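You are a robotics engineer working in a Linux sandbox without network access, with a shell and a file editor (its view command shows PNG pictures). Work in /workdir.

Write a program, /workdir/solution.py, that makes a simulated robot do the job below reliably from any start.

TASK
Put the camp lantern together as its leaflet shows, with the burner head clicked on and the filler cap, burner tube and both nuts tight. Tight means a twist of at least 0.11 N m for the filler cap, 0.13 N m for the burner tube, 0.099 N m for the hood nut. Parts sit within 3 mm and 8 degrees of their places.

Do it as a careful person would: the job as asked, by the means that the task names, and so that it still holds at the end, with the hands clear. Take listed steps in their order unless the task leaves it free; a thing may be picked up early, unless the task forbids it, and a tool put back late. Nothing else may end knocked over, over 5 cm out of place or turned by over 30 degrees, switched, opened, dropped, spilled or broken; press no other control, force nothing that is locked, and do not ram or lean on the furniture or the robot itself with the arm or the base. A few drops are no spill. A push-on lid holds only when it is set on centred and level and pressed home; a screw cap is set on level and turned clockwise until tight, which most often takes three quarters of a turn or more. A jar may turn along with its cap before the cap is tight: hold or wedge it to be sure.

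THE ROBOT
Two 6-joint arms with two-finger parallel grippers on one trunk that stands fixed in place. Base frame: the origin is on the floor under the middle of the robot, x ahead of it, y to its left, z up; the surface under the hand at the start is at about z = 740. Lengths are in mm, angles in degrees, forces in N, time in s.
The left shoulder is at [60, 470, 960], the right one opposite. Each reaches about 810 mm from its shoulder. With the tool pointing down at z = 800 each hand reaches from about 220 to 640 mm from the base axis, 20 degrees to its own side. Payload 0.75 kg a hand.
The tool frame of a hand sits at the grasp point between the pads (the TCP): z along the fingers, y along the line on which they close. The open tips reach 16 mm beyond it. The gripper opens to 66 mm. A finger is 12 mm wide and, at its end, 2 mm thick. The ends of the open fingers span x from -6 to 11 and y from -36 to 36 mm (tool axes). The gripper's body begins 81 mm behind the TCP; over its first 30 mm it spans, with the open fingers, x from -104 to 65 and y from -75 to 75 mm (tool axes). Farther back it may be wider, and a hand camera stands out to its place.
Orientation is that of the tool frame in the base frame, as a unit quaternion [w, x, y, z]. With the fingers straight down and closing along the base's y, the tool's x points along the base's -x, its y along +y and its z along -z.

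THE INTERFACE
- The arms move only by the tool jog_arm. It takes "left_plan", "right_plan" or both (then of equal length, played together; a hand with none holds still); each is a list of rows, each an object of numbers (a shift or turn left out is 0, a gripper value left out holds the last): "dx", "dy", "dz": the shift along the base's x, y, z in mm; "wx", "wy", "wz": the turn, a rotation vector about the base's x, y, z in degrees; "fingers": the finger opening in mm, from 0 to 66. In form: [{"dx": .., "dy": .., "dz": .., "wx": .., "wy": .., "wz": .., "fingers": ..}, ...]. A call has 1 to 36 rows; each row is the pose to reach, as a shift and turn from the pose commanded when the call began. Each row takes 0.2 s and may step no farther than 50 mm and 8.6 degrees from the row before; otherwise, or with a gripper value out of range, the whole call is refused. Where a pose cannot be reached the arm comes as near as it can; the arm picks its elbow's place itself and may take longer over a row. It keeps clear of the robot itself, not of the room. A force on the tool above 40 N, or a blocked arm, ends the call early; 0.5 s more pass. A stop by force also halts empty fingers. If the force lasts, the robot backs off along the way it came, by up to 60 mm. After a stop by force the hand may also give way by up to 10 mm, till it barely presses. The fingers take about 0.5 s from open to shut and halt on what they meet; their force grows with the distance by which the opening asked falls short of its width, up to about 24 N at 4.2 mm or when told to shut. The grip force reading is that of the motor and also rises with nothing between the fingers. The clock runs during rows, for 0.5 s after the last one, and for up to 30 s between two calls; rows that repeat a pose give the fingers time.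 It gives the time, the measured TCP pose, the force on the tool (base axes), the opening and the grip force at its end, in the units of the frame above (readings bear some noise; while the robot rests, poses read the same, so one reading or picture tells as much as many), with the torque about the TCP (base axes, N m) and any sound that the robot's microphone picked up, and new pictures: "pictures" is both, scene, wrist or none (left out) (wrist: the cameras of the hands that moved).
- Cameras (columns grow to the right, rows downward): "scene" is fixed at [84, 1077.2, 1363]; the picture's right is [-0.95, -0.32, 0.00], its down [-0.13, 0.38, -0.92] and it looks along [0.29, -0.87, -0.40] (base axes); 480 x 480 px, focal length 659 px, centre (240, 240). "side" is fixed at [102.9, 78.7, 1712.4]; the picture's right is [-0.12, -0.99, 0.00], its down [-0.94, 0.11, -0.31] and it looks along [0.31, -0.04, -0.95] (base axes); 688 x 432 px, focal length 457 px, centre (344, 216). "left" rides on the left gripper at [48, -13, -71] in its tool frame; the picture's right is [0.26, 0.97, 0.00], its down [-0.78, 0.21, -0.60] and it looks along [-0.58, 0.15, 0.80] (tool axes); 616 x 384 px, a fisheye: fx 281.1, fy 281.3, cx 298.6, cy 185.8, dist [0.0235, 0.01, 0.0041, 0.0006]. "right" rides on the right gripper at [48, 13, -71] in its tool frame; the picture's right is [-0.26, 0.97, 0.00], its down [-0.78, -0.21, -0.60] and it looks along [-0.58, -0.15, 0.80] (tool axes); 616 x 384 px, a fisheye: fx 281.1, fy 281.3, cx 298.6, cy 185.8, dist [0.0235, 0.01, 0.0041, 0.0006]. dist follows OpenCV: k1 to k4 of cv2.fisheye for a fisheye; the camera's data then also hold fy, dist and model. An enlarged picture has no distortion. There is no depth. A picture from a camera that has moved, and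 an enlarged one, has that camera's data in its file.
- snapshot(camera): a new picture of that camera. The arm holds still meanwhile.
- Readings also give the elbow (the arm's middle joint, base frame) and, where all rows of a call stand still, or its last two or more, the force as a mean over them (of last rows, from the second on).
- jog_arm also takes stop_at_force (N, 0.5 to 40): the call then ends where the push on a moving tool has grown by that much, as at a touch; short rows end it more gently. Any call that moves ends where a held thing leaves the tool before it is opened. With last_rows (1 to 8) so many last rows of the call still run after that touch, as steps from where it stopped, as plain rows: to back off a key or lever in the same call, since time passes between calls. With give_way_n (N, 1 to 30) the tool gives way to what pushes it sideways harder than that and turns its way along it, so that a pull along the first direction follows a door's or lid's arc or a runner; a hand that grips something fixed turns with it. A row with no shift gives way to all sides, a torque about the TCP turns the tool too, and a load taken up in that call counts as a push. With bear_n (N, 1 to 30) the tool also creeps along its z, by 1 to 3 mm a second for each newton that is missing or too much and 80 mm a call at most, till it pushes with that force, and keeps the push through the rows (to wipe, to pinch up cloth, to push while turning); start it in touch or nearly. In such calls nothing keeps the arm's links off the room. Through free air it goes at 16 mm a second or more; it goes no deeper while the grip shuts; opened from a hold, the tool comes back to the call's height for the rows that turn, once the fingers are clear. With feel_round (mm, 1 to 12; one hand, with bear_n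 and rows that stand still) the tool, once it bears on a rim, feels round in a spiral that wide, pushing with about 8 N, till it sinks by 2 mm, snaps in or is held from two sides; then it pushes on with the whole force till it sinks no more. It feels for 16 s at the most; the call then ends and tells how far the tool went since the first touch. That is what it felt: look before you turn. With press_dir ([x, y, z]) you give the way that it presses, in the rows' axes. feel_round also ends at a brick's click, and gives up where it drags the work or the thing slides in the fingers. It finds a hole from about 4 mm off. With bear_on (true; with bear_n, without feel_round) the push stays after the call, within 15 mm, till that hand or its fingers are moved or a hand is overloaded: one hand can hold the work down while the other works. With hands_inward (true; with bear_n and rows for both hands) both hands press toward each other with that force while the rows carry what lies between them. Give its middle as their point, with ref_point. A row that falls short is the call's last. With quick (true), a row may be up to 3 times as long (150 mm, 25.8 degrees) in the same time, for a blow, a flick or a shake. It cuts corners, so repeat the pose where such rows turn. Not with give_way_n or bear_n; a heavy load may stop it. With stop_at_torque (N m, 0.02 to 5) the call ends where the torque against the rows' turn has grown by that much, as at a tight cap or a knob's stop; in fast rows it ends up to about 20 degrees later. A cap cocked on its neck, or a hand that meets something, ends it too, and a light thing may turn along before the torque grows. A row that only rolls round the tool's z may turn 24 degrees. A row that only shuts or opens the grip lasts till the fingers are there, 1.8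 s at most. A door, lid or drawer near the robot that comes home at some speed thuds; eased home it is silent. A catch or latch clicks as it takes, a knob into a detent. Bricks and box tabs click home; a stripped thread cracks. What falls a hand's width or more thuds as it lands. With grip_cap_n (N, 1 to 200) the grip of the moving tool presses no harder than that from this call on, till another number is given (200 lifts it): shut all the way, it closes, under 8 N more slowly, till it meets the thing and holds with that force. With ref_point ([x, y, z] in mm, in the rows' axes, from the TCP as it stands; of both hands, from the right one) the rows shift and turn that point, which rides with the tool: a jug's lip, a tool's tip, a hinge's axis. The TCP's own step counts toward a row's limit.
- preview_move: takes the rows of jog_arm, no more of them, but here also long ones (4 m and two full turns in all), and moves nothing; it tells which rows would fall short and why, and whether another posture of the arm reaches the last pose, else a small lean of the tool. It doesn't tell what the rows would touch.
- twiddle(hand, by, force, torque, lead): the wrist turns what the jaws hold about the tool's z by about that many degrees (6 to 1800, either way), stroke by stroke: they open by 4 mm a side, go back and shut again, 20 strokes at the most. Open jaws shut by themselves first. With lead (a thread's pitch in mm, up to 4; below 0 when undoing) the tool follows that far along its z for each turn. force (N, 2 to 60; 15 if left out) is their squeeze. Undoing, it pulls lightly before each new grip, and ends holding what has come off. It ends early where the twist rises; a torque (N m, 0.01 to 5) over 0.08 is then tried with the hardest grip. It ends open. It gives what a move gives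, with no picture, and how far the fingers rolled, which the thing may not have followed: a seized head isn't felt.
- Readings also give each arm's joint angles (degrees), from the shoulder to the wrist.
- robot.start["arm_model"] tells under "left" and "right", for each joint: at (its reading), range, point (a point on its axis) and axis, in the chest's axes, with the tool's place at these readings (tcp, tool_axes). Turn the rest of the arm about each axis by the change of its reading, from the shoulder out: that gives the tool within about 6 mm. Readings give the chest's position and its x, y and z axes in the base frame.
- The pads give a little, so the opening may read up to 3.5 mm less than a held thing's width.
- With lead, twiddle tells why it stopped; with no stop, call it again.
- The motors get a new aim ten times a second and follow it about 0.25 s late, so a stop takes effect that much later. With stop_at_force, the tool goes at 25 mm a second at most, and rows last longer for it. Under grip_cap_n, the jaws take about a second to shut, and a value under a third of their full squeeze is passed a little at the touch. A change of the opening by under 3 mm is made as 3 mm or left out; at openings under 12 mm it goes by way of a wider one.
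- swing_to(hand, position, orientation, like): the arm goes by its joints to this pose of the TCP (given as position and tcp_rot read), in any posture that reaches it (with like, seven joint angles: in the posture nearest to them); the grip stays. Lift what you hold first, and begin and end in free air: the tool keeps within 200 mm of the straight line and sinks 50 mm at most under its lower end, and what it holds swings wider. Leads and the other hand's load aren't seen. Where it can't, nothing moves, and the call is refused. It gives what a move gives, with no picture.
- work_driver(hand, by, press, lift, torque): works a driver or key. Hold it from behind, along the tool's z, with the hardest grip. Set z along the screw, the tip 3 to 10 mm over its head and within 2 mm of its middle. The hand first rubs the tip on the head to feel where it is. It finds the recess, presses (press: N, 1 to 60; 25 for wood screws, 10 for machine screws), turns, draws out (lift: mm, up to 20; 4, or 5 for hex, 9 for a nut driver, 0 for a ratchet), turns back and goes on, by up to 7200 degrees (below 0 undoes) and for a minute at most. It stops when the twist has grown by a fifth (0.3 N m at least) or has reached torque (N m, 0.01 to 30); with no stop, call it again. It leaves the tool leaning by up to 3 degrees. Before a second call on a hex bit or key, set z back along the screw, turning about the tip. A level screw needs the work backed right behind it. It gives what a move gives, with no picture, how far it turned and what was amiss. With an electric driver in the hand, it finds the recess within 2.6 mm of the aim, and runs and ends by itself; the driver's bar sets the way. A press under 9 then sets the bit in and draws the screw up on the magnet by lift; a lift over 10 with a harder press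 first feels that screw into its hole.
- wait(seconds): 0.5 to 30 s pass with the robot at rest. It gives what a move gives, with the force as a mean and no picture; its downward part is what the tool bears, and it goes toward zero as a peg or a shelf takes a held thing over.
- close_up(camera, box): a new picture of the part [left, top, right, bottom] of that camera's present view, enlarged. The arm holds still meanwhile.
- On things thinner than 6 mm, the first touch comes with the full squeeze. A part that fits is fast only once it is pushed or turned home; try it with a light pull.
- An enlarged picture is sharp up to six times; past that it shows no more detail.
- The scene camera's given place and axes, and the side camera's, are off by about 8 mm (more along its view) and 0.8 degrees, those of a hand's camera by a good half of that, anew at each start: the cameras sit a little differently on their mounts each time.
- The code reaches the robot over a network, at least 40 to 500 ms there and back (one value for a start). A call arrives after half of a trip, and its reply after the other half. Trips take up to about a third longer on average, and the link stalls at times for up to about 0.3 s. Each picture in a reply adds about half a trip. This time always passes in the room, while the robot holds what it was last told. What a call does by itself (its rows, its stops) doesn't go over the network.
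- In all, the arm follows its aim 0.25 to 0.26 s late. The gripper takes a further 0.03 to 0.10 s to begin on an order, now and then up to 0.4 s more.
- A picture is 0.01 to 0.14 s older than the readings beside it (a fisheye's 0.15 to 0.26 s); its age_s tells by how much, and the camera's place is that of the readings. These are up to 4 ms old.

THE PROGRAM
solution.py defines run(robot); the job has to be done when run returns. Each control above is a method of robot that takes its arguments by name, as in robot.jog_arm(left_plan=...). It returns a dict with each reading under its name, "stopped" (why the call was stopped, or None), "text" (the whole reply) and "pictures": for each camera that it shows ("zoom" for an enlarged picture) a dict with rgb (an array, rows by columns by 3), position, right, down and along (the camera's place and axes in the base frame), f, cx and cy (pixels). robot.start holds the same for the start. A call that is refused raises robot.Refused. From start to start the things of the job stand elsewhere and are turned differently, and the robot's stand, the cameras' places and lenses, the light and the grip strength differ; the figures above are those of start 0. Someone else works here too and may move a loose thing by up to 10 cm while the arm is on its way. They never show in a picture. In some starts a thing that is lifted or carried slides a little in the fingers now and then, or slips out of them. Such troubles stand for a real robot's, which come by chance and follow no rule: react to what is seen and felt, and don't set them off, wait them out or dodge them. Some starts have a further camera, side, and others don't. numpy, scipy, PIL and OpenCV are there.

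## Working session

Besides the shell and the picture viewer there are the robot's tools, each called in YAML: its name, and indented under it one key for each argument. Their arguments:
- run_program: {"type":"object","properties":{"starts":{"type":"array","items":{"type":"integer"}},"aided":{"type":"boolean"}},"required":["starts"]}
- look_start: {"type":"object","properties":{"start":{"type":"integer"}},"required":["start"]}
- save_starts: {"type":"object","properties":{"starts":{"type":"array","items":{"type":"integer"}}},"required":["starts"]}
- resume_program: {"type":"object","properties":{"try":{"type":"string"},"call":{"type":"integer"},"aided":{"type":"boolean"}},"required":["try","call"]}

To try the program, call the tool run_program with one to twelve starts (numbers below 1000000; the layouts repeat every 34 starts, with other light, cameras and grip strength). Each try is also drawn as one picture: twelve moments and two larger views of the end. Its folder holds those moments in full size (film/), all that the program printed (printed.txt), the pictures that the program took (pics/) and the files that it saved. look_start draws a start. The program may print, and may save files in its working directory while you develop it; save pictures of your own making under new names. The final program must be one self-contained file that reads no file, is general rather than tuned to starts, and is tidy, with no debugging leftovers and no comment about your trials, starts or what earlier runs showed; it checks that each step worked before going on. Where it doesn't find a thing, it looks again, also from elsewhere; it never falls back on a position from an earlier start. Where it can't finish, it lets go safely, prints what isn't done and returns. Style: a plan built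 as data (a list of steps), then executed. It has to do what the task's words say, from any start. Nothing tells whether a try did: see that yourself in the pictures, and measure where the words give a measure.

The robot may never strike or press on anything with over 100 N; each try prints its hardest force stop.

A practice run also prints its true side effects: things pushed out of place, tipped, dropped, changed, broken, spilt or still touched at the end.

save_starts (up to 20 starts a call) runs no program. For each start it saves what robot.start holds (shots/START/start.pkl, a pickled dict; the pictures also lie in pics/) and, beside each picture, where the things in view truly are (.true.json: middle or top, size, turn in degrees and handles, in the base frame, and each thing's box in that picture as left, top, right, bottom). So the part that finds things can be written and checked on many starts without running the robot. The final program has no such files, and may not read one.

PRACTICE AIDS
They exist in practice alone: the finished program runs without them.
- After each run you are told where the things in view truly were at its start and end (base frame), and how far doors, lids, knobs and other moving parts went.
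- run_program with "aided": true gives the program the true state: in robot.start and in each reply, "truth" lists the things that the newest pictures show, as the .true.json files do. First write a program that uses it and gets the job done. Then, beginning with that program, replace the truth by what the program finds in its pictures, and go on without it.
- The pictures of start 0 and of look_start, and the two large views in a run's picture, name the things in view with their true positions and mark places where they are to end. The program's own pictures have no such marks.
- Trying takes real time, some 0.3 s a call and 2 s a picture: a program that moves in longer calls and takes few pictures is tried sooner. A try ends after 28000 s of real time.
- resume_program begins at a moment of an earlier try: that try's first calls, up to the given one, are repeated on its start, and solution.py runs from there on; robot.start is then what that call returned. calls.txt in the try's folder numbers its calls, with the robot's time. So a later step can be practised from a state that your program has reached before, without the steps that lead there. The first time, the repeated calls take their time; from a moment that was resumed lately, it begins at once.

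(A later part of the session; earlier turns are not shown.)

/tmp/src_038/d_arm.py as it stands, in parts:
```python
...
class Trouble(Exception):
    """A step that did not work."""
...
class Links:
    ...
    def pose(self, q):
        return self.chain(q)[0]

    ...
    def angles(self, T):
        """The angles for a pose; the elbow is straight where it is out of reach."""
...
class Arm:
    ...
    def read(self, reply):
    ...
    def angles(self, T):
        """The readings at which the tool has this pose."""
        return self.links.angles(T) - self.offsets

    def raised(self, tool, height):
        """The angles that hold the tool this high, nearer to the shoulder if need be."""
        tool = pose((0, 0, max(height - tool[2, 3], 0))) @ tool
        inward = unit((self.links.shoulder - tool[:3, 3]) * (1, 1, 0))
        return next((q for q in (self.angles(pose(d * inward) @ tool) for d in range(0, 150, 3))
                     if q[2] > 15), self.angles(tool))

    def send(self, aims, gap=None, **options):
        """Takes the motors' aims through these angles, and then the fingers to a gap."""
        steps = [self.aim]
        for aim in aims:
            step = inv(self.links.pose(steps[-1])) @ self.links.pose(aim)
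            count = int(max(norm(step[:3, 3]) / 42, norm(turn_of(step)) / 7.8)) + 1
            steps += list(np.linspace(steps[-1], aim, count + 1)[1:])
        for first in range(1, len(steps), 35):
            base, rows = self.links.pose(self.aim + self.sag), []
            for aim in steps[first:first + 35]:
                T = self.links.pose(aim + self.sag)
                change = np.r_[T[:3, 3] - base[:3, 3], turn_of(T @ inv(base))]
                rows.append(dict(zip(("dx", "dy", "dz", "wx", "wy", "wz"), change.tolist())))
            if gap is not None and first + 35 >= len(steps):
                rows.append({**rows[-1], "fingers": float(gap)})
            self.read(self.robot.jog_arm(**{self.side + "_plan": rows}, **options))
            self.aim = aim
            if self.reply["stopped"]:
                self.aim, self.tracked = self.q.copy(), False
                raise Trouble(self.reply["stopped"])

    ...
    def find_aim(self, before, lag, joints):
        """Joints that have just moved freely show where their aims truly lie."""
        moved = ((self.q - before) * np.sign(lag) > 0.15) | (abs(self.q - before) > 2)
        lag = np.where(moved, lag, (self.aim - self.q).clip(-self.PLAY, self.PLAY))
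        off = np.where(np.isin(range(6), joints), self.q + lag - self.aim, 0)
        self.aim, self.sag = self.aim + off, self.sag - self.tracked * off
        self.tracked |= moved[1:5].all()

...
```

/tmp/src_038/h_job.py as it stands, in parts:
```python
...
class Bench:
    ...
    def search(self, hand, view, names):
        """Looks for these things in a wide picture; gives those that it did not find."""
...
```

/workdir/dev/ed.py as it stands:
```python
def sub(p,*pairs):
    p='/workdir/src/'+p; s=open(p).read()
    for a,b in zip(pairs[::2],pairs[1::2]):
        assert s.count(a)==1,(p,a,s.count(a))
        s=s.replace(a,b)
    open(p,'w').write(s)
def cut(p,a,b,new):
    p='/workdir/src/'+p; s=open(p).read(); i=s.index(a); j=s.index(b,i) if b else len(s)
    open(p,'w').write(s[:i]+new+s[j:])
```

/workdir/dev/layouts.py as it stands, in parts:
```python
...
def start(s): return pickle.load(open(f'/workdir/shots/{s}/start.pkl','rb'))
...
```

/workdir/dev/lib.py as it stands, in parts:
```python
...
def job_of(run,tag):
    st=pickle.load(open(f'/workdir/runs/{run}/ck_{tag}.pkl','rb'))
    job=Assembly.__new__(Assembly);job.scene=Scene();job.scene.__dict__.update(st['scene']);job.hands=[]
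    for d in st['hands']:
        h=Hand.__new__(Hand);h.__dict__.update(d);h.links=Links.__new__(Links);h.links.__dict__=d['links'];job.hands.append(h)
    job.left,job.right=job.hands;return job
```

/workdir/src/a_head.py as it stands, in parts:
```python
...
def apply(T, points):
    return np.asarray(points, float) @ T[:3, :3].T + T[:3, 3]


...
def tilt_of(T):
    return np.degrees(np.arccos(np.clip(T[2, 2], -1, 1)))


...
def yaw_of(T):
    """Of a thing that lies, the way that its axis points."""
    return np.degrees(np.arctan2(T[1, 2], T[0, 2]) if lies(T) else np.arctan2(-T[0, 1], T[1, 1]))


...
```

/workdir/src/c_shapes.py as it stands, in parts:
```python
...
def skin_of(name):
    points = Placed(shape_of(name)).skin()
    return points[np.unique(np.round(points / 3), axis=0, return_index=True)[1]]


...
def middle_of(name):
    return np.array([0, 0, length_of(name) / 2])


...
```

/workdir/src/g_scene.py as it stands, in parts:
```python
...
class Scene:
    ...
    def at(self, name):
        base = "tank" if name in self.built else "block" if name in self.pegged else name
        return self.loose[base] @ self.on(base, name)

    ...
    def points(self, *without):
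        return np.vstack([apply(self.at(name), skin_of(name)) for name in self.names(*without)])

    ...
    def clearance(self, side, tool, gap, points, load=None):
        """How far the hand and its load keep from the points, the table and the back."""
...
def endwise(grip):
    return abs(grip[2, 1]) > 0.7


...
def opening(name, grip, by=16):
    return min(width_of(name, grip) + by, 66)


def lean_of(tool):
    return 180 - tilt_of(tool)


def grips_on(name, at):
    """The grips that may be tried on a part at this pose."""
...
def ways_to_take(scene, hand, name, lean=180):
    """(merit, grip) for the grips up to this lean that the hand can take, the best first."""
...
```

```bash
cd /workdir; for d in runs/040_start13* runs/038_start1*; do python3 - $d <<'E'
import sys,re
t=open(sys.argv[1]+'/replies.txt').read().split('--- ')[1:]
o=[]
for b in t:
    L=b.split('\n')
    x=[l for l in L[1:] if l and not re.match(r'(left_|right_|chest|time|heard|pictures|picture|zoom|left:|right:|truth)',l) and 'left the tool' not in l]
    if x and 'jog' in L[0]: o.append((L[0].split()[0],x[0][:210],[l for l in L if 'left_joint' in l or 'left_pos' in l]))
print(sys.argv[1][-12:],len(o),o[:1])
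E
done
```

```text
040_start130 349 [('1', "right joints allow a turn about the tool's z of: [160.0, -180.0]", ['left_position: [350.5, 287.1, 997.6]', 'left_joint angles: [32.2, -1.4, 0.0, 103.7, -0.1, 78.3, 32.1]'])]
040_start131 110 [('1', "right joints allow a turn about the tool's z of: [160.0, -180.0]", ['left_position: [346.5, 233.9, 1052.9]', 'left_joint angles: [39.5, 2.6, 0.0, 88.2, 0.0, 89.7, 39.4]'])]
040_start132 247 [('1', "right joints allow a turn about the tool's z of: [160.0, -180.0]", ['left_position: [303.9, 183.1, 1072.2]', 'left_joint angles: [49.7, 3.8, 0.0, 83.0, 0.0, 93.8, 49.6]'])]
040_start133 257 [('1', "right joints allow a turn about the tool's z of: [160.0, -180.0]", ['left_position: [307.1, 177.5, 1097.6]', 'left_joint angles: [49.8, 5.5, 0.0, 76.0, 0.0, 99.1, 49.8]'])]
040_start134 254 [('1', "right joints allow a turn about the tool's z of: [160.0, -180.0]", ['left_position: [348.2, 231.6, 1023.9]', 'left_joint angles: [39.5, 3.5, 0.0, 92.7, 0.1, 84.5, 39.4]'])]
040_start135 267 [('1', "right joints allow a turn about the tool's z of: [160.0, -180.0]", ['left_position: [316.3, 159.9, 1048.7]', 'left_joint angles: [50.5, 8.8, 0.0, 81.1, -0.1, 90.8, 50.5]'])]
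040_start136 257 [('1', "right joints allow a turn about the tool's z of: [160.0, -180.0]", ['left_position: [262.1, 125.0, 1079.0]', 'left_joint angles: [59.6, 8.7, 0.0, 75.4, 0.0, 96.7, 59.6]'])]
040_start137 217 [('1', "right joints allow a turn about the tool's z of: [160.0, -180.0]", ['left_position: [304.2, 182.0, 1104.4]', 'left_joint angles: [49.7, 4.8, 0.0, 75.6, 0.1, 100.4, 49.6]'])]
038_start110 844 [('1', "right joints allow a turn about the tool's z of: [160.0, -180.0]", ['left_position: [391.2, 272.6, 1023.5]', 'left_joint angles: [30.8, 5.8, 0.0, 89.7, 0.1, 85.2, 30.7]'])]
038_start111 357 [('1', "right joints allow a turn about the tool's z of: [160.0, -180.0]", ['left_position: [390.3, 251.6, 1046.3]', 'left_joint angles: [33.4, 7.5, 0.0, 83.2, 0.1, 90.0, 33.4]'])]
038_start112 867 [('1', "right joints allow a turn about the tool's z of: [160.0, -180.0]", ['left_position: [395.6, 292.1, 1008.6]', 'left_joint angles: [27.9, 5.0, 0.0, 93.7, 0.0, 81.9, 27.8]'])]
038_start113 832 [('1', "right joints allow a turn about the tool's z of: [160.0, -180.0]", ['left_position: [369.4, 245.1, 1053.6]', 'left_joint angles: [36.0, 4.8, 0.0, 85.3, 0.0, 90.5, 35.9]'])]
038_start114 1241 [('1', "right joints allow a turn about the tool's z of: [160.0, -180.0]", ['left_position: [311.1, 169.6, 1060.3]', 'left_joint angles: [50.1, 6.6, 0.0, 81.7, 0.0, 92.4, 50.0]'])]
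038_start115 905 [('1', "right joints allow a turn about the tool's z of: [160.0, -180.0]", ['left_position: [400.6, 255.8, 1021.1]', 'left_joint angles: [32.2, 9.0, 0.0, 86.0, 0.0, 85.7, 32.1]'])]
038_start116 1168 [('1', "right joints allow a turn about the tool's z of: [160.0, -180.0]", ['left_position: [339.1, 244.9, 1051.1]', 'left_joint angles: [38.8, 0.2, 0.0, 91.5, 0.0, 88.8, 38.7]'])]
038_start117 808 [('1', "right joints allow a turn about the tool's z of: [160.0, -180.0]", ['left_position: [322.4, 146.9, 1018.8]', 'left_joint angles: [51.0, 11.7, 0.0, 82.7, -0.1, 86.2, 50.8]'])]
038_start118 68 [('1', "right joints allow a turn about the tool's z of: [160.0, -180.0]", ['left_position: [386.7, 282.7, 1061.7]', 'left_joint angles: [29.7, 3.7, 0.0, 85.2, 0.2, 91.7, 29.6]'])]
038_start119 1125 [('1', "right joints allow a turn about the tool's z of: [160.0, -180.0]", ['left_position: [334.7, 251.1, 1069.5]', 'left_joint angles: [38.5, -1.2, 0.0, 89.6, 0.2, 92.2, 38.5]'])]
038_start120 1220 [('1', "right joints allow a turn about the tool's z of: [160.0, -180.0]", ['left_position: [262.0, 125.5, 1089.7]', 'left_joint angles: [59.7, 8.9, 0.0, 73.0, 0.0, 98.9, 59.6]'])]
038_start121 365 [('1', "right joints allow a turn about the tool's z of: [160.0, -180.0]", ['left_position: [319.8, 152.0, 1054.9]', 'left_joint angles: [50.7, 10.6, 0.0, 77.3, 0.2, 92.9, 50.6]'])]
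```

```bash
cd /workdir; cat > dev/rep.py <<'E'
import sys,re,collections
for d in sys.argv[1:]:
    t=open(d+'/replies.txt').read().split('--- ')[1:]
    o=[]
    for b in t:
        L=b.split('\n')
        x=[l for l in L[1:] if l and not re.match(r'(left|right|chest|time|heard|picture|zoom|truth|None|contact|force)',l) and 'left the tool' not in l]
        if x and 'jog' in L[0]: o.append((L[0].split()[0],x[0][:230],[l[5:] for l in L if 'left_joint' in l or 'left_pos' in l]))
    if o: print(d[-12:],len(o),[x[0] for x in o[:8]],*o[0][1:])
E
python3 dev/rep.py runs/040_start13* runs/038_start1*
```

```text
(no output)
```

```bash
cd /workdir; grep -A22 -e "^--- 200 " runs/040_start131/replies.txt | cut -c1-250 | grep -v "^right_\|chest"; cat runs/040_start13*/replies.txt | grep -v "^left_\|^right_\|^chest\|^time\|^---" | sed 's/[-0-9.]\+/N/g' | cut -c1-160 | sort | uniq -c | sort -rn | head -20; grep -B1 -A1 -e "^--- 19[0-9] " runs/040_start131/replies.txt | grep -e --- ; grep -e "^--- \|left_joint" runs/040_start131/replies.txt | grep -A1 -e "--- \(18[0-9]\|19[0-9]\|200\) jog" | grep -v '^--$' | paste - - | cut -c1-150
```

```text
--- 200 jog_arm {'left_plan': 21}
time: 299.5
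left_position: [278.1, 175.6, 825.0]
left_tcp_rot: [0.005, 0.942, -0.027, 0.335]
left_contact_force: [-0.3, -1.3, 0.7]
left_torque: [0.09, -0.13, 0.17]
left_finger_gap: 32.0
left_grip_force: 0.0
left_joint angles: [72.3, 16.0, 0.0, 131.1, -68.1, 39.6, -53.8]
left_elbow: [102.8, 336.9, 1232.1]
left hand out of reach, approached as far as the arm can: row 2 (row 2: the arm would meet the robot's body; short by 7.0 mm and 1.0 degrees)
left joints allow a turn about the tool's z of: [0.0, 0.0]
--- 202 wait {'seconds': 0.5}
   1552 left joints allow a turn about the tool's z of: [N, N]
    956 N times; it has an f, cx and cy of its own
    406 right joints allow a turn about the tool's z of: [N, N]
    266 taken
     45 left hand out of reach, approached as far as the arm can: row N (row N: joint N at its end (N is at the shoulder); short by N mm and N degrees)
     11 left hand out of reach, approached as far as the arm can: row N (row N: the arm would meet the robot's body; short by N mm and N degrees)
      8 left hand out of reach, approached as far as the arm can: row N (row N: joint N, N at its end (N is at the shoulder); short by N mm and N degrees)
      7 right hand out of reach, approached as far as the arm can: row N (row N: joint N at its end (N is at the shoulder); short by N mm and N degrees)
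      7 left hand out of reach, approached as far as the arm can: row N (row N: the arm is stretched; short by N mm and N degrees)
      2 heard: thud
      1 stopped in row N (right hand): the held thing left the tool; the commanded pose is now the measured one
      1 stopped in row N (left hand): the held thing left the tool; the commanded pose is now the measured one
      1 heard: thud, thud
--- 190 wait {'seconds': 0.5}
--- 191 close_up {'camera': 'left', 'box': [225, 54, 355, 184]}
--- 192 jog_arm {'left_plan': 4}
--- 193 wait {'seconds': 0.5}
--- 194 close_up {'camera': 'left', 'box': [226, 55, 357, 186]}
--- 195 jog_arm {'left_plan': 4}
--- 196 wait {'seconds': 0.5}
--- 197 close_up {'camera': 'left', 'box': [229, 52, 360, 183]}
--- 198 jog_arm {'left_plan': 4}
--- 199 jog_arm {'left_plan': 10}
--- 180 jog_arm {'left_plan': 3}	left_joint angles: [41.0, 38.8, 0.0, 96.8, 12.2, 59.0, 32.1]
--- 181 jog_arm {'left_plan': 8}	left_joint angles: [40.8, 33.2, 0.0, 96.6, 11.3, 64.2, 33.6]
--- 184 jog_arm {'left_plan': 3}	left_joint angles: [40.8, 33.1, 0.0, 96.5, 11.3, 64.3, 33.6]
--- 185 jog_arm {'left_plan': 35}	left_joint angles: [71.7, 5.6, 0.0, 129.4, -58.1, 43.3, -67.9]
--- 186 jog_arm {'left_plan': 2}	left_joint angles: [71.7, 5.6, 0.0, 129.5, -58.2, 43.2, -68.0]
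--- 189 jog_arm {'left_plan': 10}	left_joint angles: [72.4, 15.9, 0.0, 129.8, -68.3, 39.9, -53.8]
--- 192 jog_arm {'left_plan': 4}	left_joint angles: [72.4, 16.0, 0.0, 129.9, -68.4, 39.8, -53.7]
--- 195 jog_arm {'left_plan': 4}	left_joint angles: [72.4, 16.0, 0.0, 130.2, -68.9, 39.7, -53.1]
--- 198 jog_arm {'left_plan': 4}	left_joint angles: [72.4, 16.0, 0.0, 131.0, -68.1, 39.6, -53.8]
--- 199 jog_arm {'left_plan': 10}	left_joint angles: [72.3, 16.0, 0.0, 131.0, -68.1, 39.6, -53.8]
--- 200 jog_arm {'left_plan': 21}	left_joint angles: [72.3, 16.0, 0.0, 131.1, -68.1, 39.6, -53.8]
```

```bash
cd /workdir; cat > dev/rep.py <<'E'
import sys,re,collections
for d in sys.argv[1:]:
    t=open(d+'/replies.txt').read().split('--- ')[1:]
    last=-99;n=0
    for b in t:
        L=b.split('\n');x=[l for l in L if 'out of reach' in l]
        if x:
            k=int(L[0].split()[0]);side=x[0].split()[0]
            if k-last>25 and n<4: n+=1;print(d[-12:],k,L[0].split('{')[1],re.sub(r'.*\(row','row',x[0]).replace(' (1 is at the shoulder)','')[:110],*[l.split(':')[1] for l in L if l.startswith((side+'_joint',side+'_pos'))])
            last=k
E
python3 dev/rep.py runs/040_start13* runs/038_start1* runs/037* runs/039*; cd dev; python3 - <<'E'
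from s1 import *
m=start(0)['arm_model']['left'];print(m['range'])
E
```

```text
040_start130 216 'left_plan': 8} row 7: joint 5 at its end; short by 7.0 mm and 0.0 degrees)  [391.3, 133.4, 1062.1]  [38.4, 42.0, 0.0, 28.4, 21.1, 125.7, 41.8]
040_start130 298 'left_plan': 18} row 16: the arm is stretched; short by 19.0 mm and 2.0 degrees)  [594.8, 269.3, 941.0]  [18.3, 59.0, 0.0, 16.4, 6.8, 106.7, 7.2]
040_start130 364 'left_plan': 8} row 1: the arm is stretched; short by 8.0 mm and 1.0 degrees)  [490.2, 121.4, 1014.1]  [34.8, 52.7, 0.0, 14.6, 12.8, 112.0, 77.3]
040_start130 448 'left_plan': 17} row 14: the arm is stretched; short by 16.0 mm and 2.0 degrees)  [525.9, 251.3, 1079.6]  [18.4, 46.4, 0.0, 14.5, 20.4, 120.3, 42.8]
040_start131 189 'left_plan': 10} row 6: the arm would meet the robot's body; short by 8.0 mm and 0.0 degrees)  [281.1, 166.7, 831.2]  [72.4, 15.9, 0.0, 129.8, -68.3, 39.9, -53.8]
040_start132 356 'left_plan': 8} row 3: joint 5 at its end; short by 8.0 mm and 0.0 degrees)  [381.1, 136.6, 1080.0]  [38.2, 38.9, 0.0, 30.6, 23.0, 125.8, 47.6]
040_start133 316 'left_plan': 29} row 10: the arm would meet the robot's body; short by 14.0 mm and 7.0 degrees)  [197.7, 142.6, 811.0]  [52.1, 18.4, 0.0, 124.1, 42.8, 43.0, 77.2]
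040_start133 342 'left_plan': 30} row 20: joint 5 at its end; short by 8.0 mm and 8.0 degrees)  [259.5, 170.6, 828.4]  [44.7, 61.3, 0.0, 65.2, 26.7, 126.3, 149.1]
040_start134 475 'left_plan': 8} row 2: joint 5 at its end; short by 7.0 mm and 0.0 degrees)  [383.5, 132.1, 1066.0]  [38.3, 40.7, 0.0, 30.6, 23.4, 125.4, 50.1]
040_start134 551 'right_plan': 8} row 6: joint 5 at its end; short by 8.0 mm and 0.0 degrees)  [383.7, -119.2, 1030.0]  [41.1, 45.5, 0.0, 28.5, 18.4, 125.7, 52.7]
040_start136 468 'left_plan': 8} row 6: joint 5 at its end; short by 8.0 mm and 0.0 degrees)  [386.5, 127.8, 1054.5]  [39.3, 42.9, 0.0, 28.5, 20.9, 125.9, 48.0]
040_start137 402 'right_plan': 8} row 2: joint 5 at its end; short by 9.0 mm and 0.0 degrees)  [379.7, -125.0, 1048.7]  [40.6, 42.6, 0.0, 30.2, 19.4, 125.7, 49.7]
[[-175.0, 175.0], [-104.0, 70.0], [0.0, 0.0], [2.0, 178.0], [-175.0, 175.0], [-105.0, 126.0], [-175.0, 175.0]]
```

```bash
cd /workdir/dev; python3 - <<'E'
from ed import *
sub('d_arm.py','''                     if q[2] > 15), self.angles(tool))''','''                     if q[2] > 15 and q[4] < 122), self.angles(tool))''',
'''            if self.reply["stopped"]:
                self.aim, self.tracked = self.q.copy(), False
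                raise Trouble(self.reply["stopped"])''','''            if self.reply["stopped"] or "out of reach" in self.reply["text"]:
                self.aim, self.tracked = self.q.copy(), False
                raise Trouble(self.reply["stopped"] or "out of reach")''',
'self.sag - self.tracked * off','(self.sag - self.tracked * off).clip(-3, 3)')
E
cat > e8.py <<'E'
from lib import *
from ed import *
def why(j,name):
    sc=j.scene;at=sc.at(name);pts=sc.points(name);print(name,'at',apply(at,middle_of(name)),'yaw %.0f tilt %.0f'%(yaw_of(at),tilt_of(at)),'d %.0f'%cKDTree(pts).query(apply(at,skin_of(name)))[0].min(),'back %.0f'%sc.back,end=' | ')
    for h in j.hands:
        rows=[]
        for g in grips_on(name,at):
            tools=[at@g@pose((0,0,-b)) for b in(0,20,40)]
            room=min(h.links.room(h.angles(t)) for t in tools)
            cl=min(sc.clearance(h.side,t,opening(name,g),pts) for t in tools)
            rows.append((min(room+3,cl),f"{lean_of(g):.0f}{'e'*int(endwise(g))} r{room:.0f} c{cl:.0f}"))
        print(h.side[0],[r[1] for r in sorted(rows)[::-1][:3]],len(ways_to_take(sc,h,name)),end=' ')
    print()
if __name__=='__main__':
  for s,t,ns in((130,'head',('mantle','plunger','nut 1')),(131,'head',('nut 1',)),(132,'globe',('tube',)),(134,'tube',('nut 1','cap'))):
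    j=job_of(f'040_start{s}',t)
    for n in ns: why(j,n)
E
python3 e8.py; for s in 134 136 137; do grep -h -e DROP -e "^.*offsets.*at" ../runs/040_start$s/out.txt | tail -1 | cut -c1-150; done
```

```text
mantle at [661.85 278.48 752.  ] yaw 153 tilt 90 d 2 back 736 | l ['70 r9 c-4', '70 r10 c-5', '50 r3 c-5'] 0 r ['90e r-15 c5', '90e r-15 c2', '90e r-15 c0'] 0 
plunger at [433.07 162.08 747.5 ] yaw -130 tilt 84 d 1 back 736 | l ['130 r16 c-9', '110 r23 c-9', '110 r24 c-9'] 0 r ['50 r-8 c-10', '90e r-15 c-9', '90e r-15 c-9'] 0 
nut 1 at [661.33 296.97 747.95] yaw 91 tilt 90 d 1 back 736 | l ['90e r11 c-3', '90e r14 c-3', '90e r5 c-3'] 0 r ['90e r-15 c-5', '90e r-15 c-4', '90e r-15 c-4'] 0 
nut 1 at [776.85 -22.09 750.5 ] yaw -0 tilt 0 d 93 back 800 | l ['35 r-11 c4', '35 r-11 c3', '35 r-11 c24'] 0 r ['35 r-12 c4', '35 r-12 c3', '35 r-12 c24'] 0 
tube at [747.04 243.22 748.85] yaw 7 tilt 90 d 188 back 776 | l ['130 r-5 c10', '130 r-7 c11', '90e r-12 c2'] 0 r ['90e r-10 c2', '90e r-10 c1', '90e r-10 c1'] 0 
nut 1 at [436.95 254.63 747.95] yaw 1 tilt 90 d 2 back 729 | l ['90e r33 c8', '90e r34 c8', '90e r26 c6'] 3 r ['90e r-13 c8', '90e r-13 c8', '90e r-13 c6'] 0 
cap at [492.76 102.65 747.  ] yaw 0 tilt 180 d 64 back 729 | l ['140 r11 c11', '135 r12 c11', '140 r22 c9'] 7 r ['140 r-2 c-8', '140 r-7 c-9', '140 r-13 c2'] 0 
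[543 826s]    offsets right [-0.37 -0.5   0.68  0.49 -0.61 -2.59] at [336.28 101.01 748.85]
[460 842s]    offsets left [-0.88  0.36 -0.2   1.45  0.32 -1.28] at [720.37 116.84 752.  ]
[390 567s]    offsets right [ 0.06 -0.41  0.29 -0.04 -0.44 -0.76] at [ 719.18 -147.51  769.1 ]
```

```bash
cd /workdir; cat > dev/fl.py <<'E'
import sys,re,glob
# finds: for each search, the shares tried and the accepted one
for d in sorted(glob.glob(f'/workdir/runs/{sys.argv[1]}*')):
    L=open(d+'/out.txt').read().split('\n');on=False;cur=[];print('##',d[-3:])
    for i,l in enumerate(L):
        if ' DROP ' in l: print('  ',re.sub(r'\[[-\d. ]+\] ','',l[l.index('DROP'):]).replace('.0','')[:120])
        if ' wide ' in l: on=True;cur.append('|')
        elif ' look ' in l and on:
            m=re.search(r'\[(\d+).*look (.*?) share (\S+) n (\d+) at \[(.*?)\] \S+ (tilt \d+)?',l);p=[int(float(x)) for x in m[5].split()]
            if 'offsets' in L[i+1]: cur.append(f'**{m[1]}:{m[2]} {m[3]} n{m[4]} {p} {m[6] or ""}**')
            elif float(m[3])>.42: cur.append(f'{m[2][:2]}{m[3][1:]}@{p[0]},{p[1]}')
            else: cur.append('.')
        elif on and re.search(r'\] (take|====|TROUBLE|END)',l):
            on=False;s=' '.join(cur).replace('. ','.')
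            if not('**' in s and ':tank' in s and len(sys.argv)<3): print('     ',s[:420])
            cur=[]
E
python3 dev/fl.py 040
```

```text
## 130
   DROP mantle [([662, 295, 752], 90)]
      | | ...**208:mantle 0.86 n108 [670, 278, 752] tilt 88**
      |
      |
      |
      |
   DROP plunger [([436, 166, 748], 84)]
      | | ....**278:plunger 0.74 n283 [447, 180, 743] tilt 84**
      |
      |
      |
      |
      |
   DROP nut 1 [([395, 127, 748], 90), ([530, 276, 777], 0)]
      | | ...nu.86@528,271 nu.52@519,200 **360:nut 1 0.69 n48 [664, 283, 747] tilt 91**
      |
      |
      |
   DROP head [([395, 218, 754], 57)]
      | | ......| **436:head 0.63 n55 [394, 240, 736] **
      | | ......| ....| ......| .....| ....he.43@369,212 .| ....| ......| .....| .| .....| ...| he.57@383,232 he.47@476,136 ...he.55@529,192 | ......| **644:head 0.65 n57 [376, 257, 725] **
      | | ......| ....he.45@651,323 | ......| ....| ......| .....| ...| .....| ...| ...he.59@521,190 .| ......| **824:head 0.60 n57 [385, 260, 743] **
      | | ......| ....| ......| .....| he.50@571,437 ...| .....| ...| .....| ......| he.57@383,237 ...he.52@416,177 | ......| ....| .....| .....
      | | ......| .....| he.46@572,438 .he.52@581,456 .| .....| ...| .....| .....| **1154:head 0.65 n57 [379, 252, 744] **
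## 131
   DROP nut 1 [([456, 228, 775], 90), ([498, 245, 777], 0)]
      | | **149:nut 1 0.75 n191 [460, 229, 773] tilt 90**
      |
      | | .nu.48@729,304 **225:nut 1 0.66 n137 [783, -48, 776] **
      |
      |
      |
      |
      |
      |
      |
## 132
   DROP collar [([554, 122, 754], 180)]
      | | .**134:collar 0.86 n597 [548, 117, 740] **
      | | co.85@545,130 co.85@546,130 co.43@714,256 co.43@519,341 co.48@516,339 | **178:collar 0.92 n205 [550, 139, 741] **
   DROP head [([462, 74, 747], 0)]
      | | ..**248:head 0.78 n255 [453, 72, 741] **
      |
   DROP tube [([301, 155, 749], 90)]
      | | ....tu.55@738,139 **344:tube 0.73 n112 [735, 245, 755] tilt 88**
      |
      |
      |
      |
   DROP globe [([390, -192, 769], 90)]
      | | **392:globe 0.65 n146 [335, -190, 771] tilt 91**
      | | **419:globe 0.41 n582 [511, 343, 768] tilt 89**
      |
      |
      |
## 133
   DROP tube [([391, 122, 776], 90)]
      | | ....tu.47@823,15 .| ...tu.58@328,51 ..| ..**264:tube 0.74 n250 [405, 131, 776] tilt 90**
      |
      |
      | he.83@288,213
      |
      | | | | | .| | ..| | ....| | | | bl.47@536,-430 bl.49@580,-403 bl.46@564,-402 .|
      | |
      |
      | |
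      |
      |
      |
      |
      |
      |
      |
      |
      | |
      |
      |
## 134
   DROP mantle [([509, 63, 752], 90)]
      | | .**175:mantle 0.90 n151 [498, 48, 751] tilt 90**
   DROP nut 1 [([443, 247, 748], 90), ([556, 267, 777], 0)]
      | | nu.49@433,245 nu.48@353,-161 nu.53@698,244 nu.92@554,264 | ....| nu.47@541,348 nu.45@542,350 ..nu.60@480,204 .| nu.49@619,-360 nu.48@619,-360 .nu.60@611,-428 | **367:nut 1 0.82 n116 [441, 256, 745] tilt 90**
      | | nu.48@531,344 ..nu.56@540,366 **391:nut 1 0.87 n53 [562, 278, 748] **
      | | **407:nut 1 0.81 n136 [438, 255, 741] tilt 90**
      | | **423:nut 1 0.67 n107 [435, 254, 745] tilt 88**
      |
   DROP cap [([497, 105, 747], 180)]
      | | **463:cap 0.75 n240 [492, 100, 752] tilt 179**
      |
      |
      |
      |
   DROP tube [([443, 84, 749], 90)]
      | | ......| ...**543:tube 0.66 n40 [336, 101, 748] tilt 90**
      |
      |
      |
      |
## 135
   DROP head [([490, 76, 747], 0)]
      | | ..**154:head 0.82 n245 [495, 77, 740] **
   DROP tube [([417, 148, 749], 90)]
      | | ...tu.50@353,-206 tu.50@387,235 .| **236:tube 0.85 n126 [396, 143, 747] tilt 90**
   DROP plunger [([525, 6, 748], 84)]
      | | ...**379:plunger 0.77 n188 [560, 7, 738] tilt 85**
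   DROP cap [([490, 135, 774], 0)]
      | | ..**450:cap 0.84 n236 [498, 134, 766] **
## 136
   DROP cap [([399, 121, 774], 180)]
      | | ..**124:cap 0.85 n259 [398, 120, 779] tilt 180**
      | | **140:cap 0.79 n266 [396, 120, 780] tilt 180**
      | | .**158:cap 0.79 n146 [395, 119, 783] tilt 180**
   DROP plunger [([375, 158, 775], 84)]
      | | ..**295:plunger 0.64 n320 [383, 134, 770] tilt 84**
   DROP collar [([614, 213, 754], 0)]
      | | .**362:collar 0.85 n505 [613, 211, 740] **
      | | .**383:collar 0.82 n522 [646, 274, 740] **
   DROP mantle [([566, 145, 754], 155)]
      | | .ma.48@569,142 .**460:mantle 0.63 n109 [721, 113, 754] tilt 89**
      |
      |
      |
      |
## 137
   DROP head [([510, 145, 747], 0)]
      | | ..**138:head 0.82 n249 [506, 141, 740] **
      |
      |
   DROP tube [([401, 132, 781], 0)]
      | | ..**243:tube 0.62 n310 [397, 130, 766] **
   DROP collar [([599, 193, 754], 0)]
      | | .**311:collar 0.84 n547 [594, 189, 738] **
   DROP globe [([485, -284, 769], 90)]
      | | ...| ..**390:globe 0.41 n244 [718, -155, 768] tilt 92**
      |
      |
      |
      |
```

```bash
cd /workdir; grep -A14 "^\[367 " runs/040_start134/out.txt | grep -e look -e take | cut -c1-150 | head -5;  grep -A14 "^\[124 " runs/040_start136/out.txt | grep -e look -e take | cut -c1-150| head -5; grep -A42 "^\[392 " runs/040_start132/out.txt | grep -e look -e take -e TROUB | cut -c1-150| head -12; grep -e "look \(tank\|block\|frame\|hood\|globe\|collar\|mantle\)" -e MOVED runs/040_start136/out.txt | head -24 | cut -c1-90; ls runs/040_start134/v03[67]* runs/040_start136/v01[23]*
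```

```text
[367 563s] look nut 1 share 0.82 n 116 at [441.15 256.59 745.91] -84.2 tilt 90 step [  4.71   6.15  -2.03  -0.4    0.26 -84.17]
[367 563s] take nut 1 left lean 90 at [440.6  258.07]
[371 573s] look nut 1 share 0.00 n 0 at [436.18 256.45 757.58] -94.0 tilt 90 step [ -6.25  -1.66   9.63  -0.    -0.   -10.  ]
[373 574s] look nut 1 share 0.00 n 0 at [443.92 252.16 757.6 ] -144.0 tilt 90 step [ -6.27  -1.65   9.65   0.    -0.   -60.  ]
[373 574s] TROUBLE Lost('nut 1') | see_again < reach_for < take < _take2 < move < bring_near < fetch < carry_out
[124 221s] look cap share 0.85 n 259 at [398.25 120.5  779.79] -0.1 tilt 180 step [ 0.12  1.43 -1.21 -0.02 -0.18 -0.1 ]
[124 221s] take cap left lean 130 at [397.28 120.84]
[128 240s] look cap share 0.92 n 33 at [398.88 108.94 778.46] 0.3 tilt 179 step [  1.58 -11.81  -2.54   0.7    0.17   0.3 ]
[130 242s] look cap share 0.92 n 37 at [398.76 109.63 778.99] 0.2 tilt 179 step [  1.47 -11.14  -2.01   0.59   0.12   0.25]
[130 242s] TROUBLE Lost('cap') | see_again < reach_for < take < _take2 < move < bring_near < fetch < carry_out
[392 674s] look globe share 0.65 n 146 at [ 335.55 -190.24  771.37] -3.8 tilt 91 step [ -8.03 -14.98   1.73  -0.15   0.93  -3.78]
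[392 674s] take globe right lean 50 at [ 336.52 -189.72]
[397 690s] look globe share 0.68 n 402 at [ 355.92 -187.6   766.85] -2.3 tilt 90 step [19.45  2.9  -2.21 -0.42 -0.04  1.33]
[400 695s] look globe share 0.66 n 690 at [ 355.56 -187.74  769.  ] -2.4 tilt 90 step [ 0.31 -0.61 -0.21  0.01  0.18  0.01]
[407 708s] look held globe share 0.69 n 296 at [ 353.23 -186.89  768.35] -2.0 tilt 90 step 
[408 717s] TROUBLE Trouble('stopped in row 29 (right hand): the held thing left the tool; the commanded pose is now the measured one') | send < follow
[419 738s] look globe share 0.41 n 582 at [511.01 343.08 768.78] -3.3 tilt 89 step [-15.05  18.59   0.33  -0.05  -1.1   -3.34]
[419 738s] take globe left lean 90 at [510.32 343.03]
[423 749s] look globe share 0.53 n 571 at [513.74 370.72 772.98] -1.1 tilt 88 step [ 3.44 28.99  5.31 -0.3  -2.4   2.19]
[426 754s] look globe share 0.44 n 811 at [512.82 385.06 768.78] -1.3 tilt 89 step [ 2.27 13.45  0.38 -0.04 -1.17  0.28]
[429 758s] look globe share 0.40 n 771 at [505.44 398.82 767.49] -1.4 tilt 88 step [-7.09 13.76 -0.67 -0.03 -1.59 -0.08]
[431 761s] look globe share 0.52 n 506 at [505.73 416.8  767.45] -1.1 tilt 88 step [-6.8  31.96 -0.64 -0.02 -1.71  0.27]
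[13 20s] look tank share 0.84 n 761 at [527.49  44.38 740.65] -0.3  step [ 3.02 -4.56  0.6
[15 25s] look block share 0.79 n 648 at [369.51  99.19 740.8 ] 4.3  step [-0.45  1.7   0.8
[17 29s] look hood share 0.25 n 426 at [603.55 308.37 740.08] -38.7  step [  1.05  30.87  
[19 32s] look hood share 0.35 n 384 at [737.15   0.07 740.31] 44.4  step [ 12.15 -12.43   
[21 36s] look frame share 0.81 n 271 at [394.53 -55.23 740.12] 1.1  step [34.53 12.29  0.1
[23 39s] look collar share 0.80 n 480 at [589.39 295.56 739.92] 0.0  step [ 4.4   8.07 -0.
[25 42s] look mantle share 0.87 n 128 at [623.74 163.06 740.16] 0.0  step [ 1.23  3.06  0.
[27 46s] look globe share 0.20 n 185 at [725.63  15.03 769.04] -108.5 tilt 90 step [   2.3
[29 49s] look globe share 0.23 n 353 at [706.56 251.39 769.09] -89.0 tilt 90 step [ 24.66 
[31 52s] look globe share 0.19 n 424 at [210.4  262.67 769.  ] 89.3 tilt 90 step [-14.19 -
[44 77s] look hood share 0.85 n 445 at [ 567.98 -111.44  736.76] 13.7  step [ 3.2  -1.72 -
[46 80s] look globe share 0.61 n 474 at [ 537.94 -263.24  740.03] 0.3  step [-4.4  -5.77  
[51 96s] look tank share 0.87 n 813 at [528.86  48.23 740.68] -0.4  step [-0.05 -1.17  0.6
[54 101s] look tank share 0.84 n 910 at [528.93  47.97 740.02] -0.3  step [ 0.02  0.03  0.
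[66 122s] look tank share 0.83 n 807 at [524.35 185.16 739.41] -14.4  step [-0.17  0.55 -0
[70 130s] look tank share 0.77 n 856 at [524.77 185.91 739.65] -14.2  step [-0.33  1.35 -0
[73 136s] look tank share 0.77 n 865 at [525.17 185.7  740.21] -14.3  step [ 0.27 -0.06  0
[84 155s] look tank share 0.79 n 798 at [473.17 256.   740.11] -20.0  step [-0.24  1.02  0
[88 163s] look block share 0.77 n 581 at [370.79  96.57 740.62] 4.3  step [ 0.47 -2.4   0.
[93 170s] look block share 0.81 n 511 at [370.24  97.12 740.29] 4.2  step [ 0.08 -0.4   0.
[194 374s] MOVED cap left lean 140  [333.5  291.06] tilt 90
[228 433s] MOVED cap left lean 50  [335. 250.] tilt 0
[262 494s] look block share 0.78 n 412 at [377.95 103.24 741.21] 5.7  step [ 6.92  7.04  1
[267 501s] look block share 0.80 n 444 at [375.95 103.35 739.92] 5.7  step [-0.34 -0.27 -0
runs/040_start134/v0360_nut_1.jpg
runs/040_start134/v0367_nut_1.jpg
runs/040_start134/v0371_nut_1.jpg
runs/040_start134/v0373_nut_1.jpg
runs/040_start134/v0373_trouble.jpg
runs/040_start136/v0120_cap.jpg
runs/040_start136/v0122_cap.jpg
runs/040_start136/v0124_cap.jpg
runs/040_start136/v0128_cap.jpg
runs/040_start136/v0130_cap.jpg
runs/040_start136/v0130_trouble.jpg
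```

```bash
cd /workdir; ls; ls src dev; wc -l src/*; cat dev/build.sh; ls runs | tail -30
```

```text
__pycache__
dev
pics
runs
shots
solution.py
src
start0
dev:
an1.py
an2.py
an3.py
an4.py
b1.py
ba.py
base.py
blob.py
build.sh
c1.py
ck.py
d1.py
d2.py
d3.py
d4.py
d5.py
d6.py
debug.py
e1.py
e2.py
e3.py
e4.py
e5.py
e6.py
e7.py
e8.py
ed.py
f1.py
f2.py
fl.py
h1.py
kin.py
layouts.py
lib.py
ls.py
m.png
m1.png
m2.png
mont.py
n1.py
o.sh
p1.py
p2.py
p3.py
plot.py
q.sh
rep.py
s1.py
s2.py
s3.py
s4.py
s5.py
s6.py
shapes0.py
sum.sh
t1.py
t2.py
t3.py
t4.py
t5.py
t6.py
t7.py
t8.py
t_drop.py
tw.py
v1.py
v2.py
x1.py
x2.py
x3.py
x4.py

src:
a_head.py
b_vision.py
c_shapes.py
d_arm.py
e_hand.py
f_search.py
g_scene.py
h_job.py
i_build.py
   79 src/a_head.py
  380 src/b_vision.py
  145 src/c_shapes.py
  218 src/d_arm.py
  104 src/e_hand.py
   84 src/f_search.py
  348 src/g_scene.py
  303 src/h_job.py
  295 src/i_build.py
 1956 total
#!/bin/bash
# build.sh [extra files]: src/*.py (+ extras) -> solution.py
cd /workdir; cat src/*.py "$@" > solution.py; python3 -m py_compile solution.py && wc -l solution.py
037_start108
037_start109
038_start110
038_start111
038_start112
038_start113
038_start114
038_start115
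038_start116
038_start117
038_start118
038_start119
038_start120
038_start121
039_start122
039_start123
039_start124
039_start125
039_start126
039_start127
039_start128
039_start129
040_start130
040_start131
040_start132
040_start133
040_start134
040_start135
040_start136
040_start137
```

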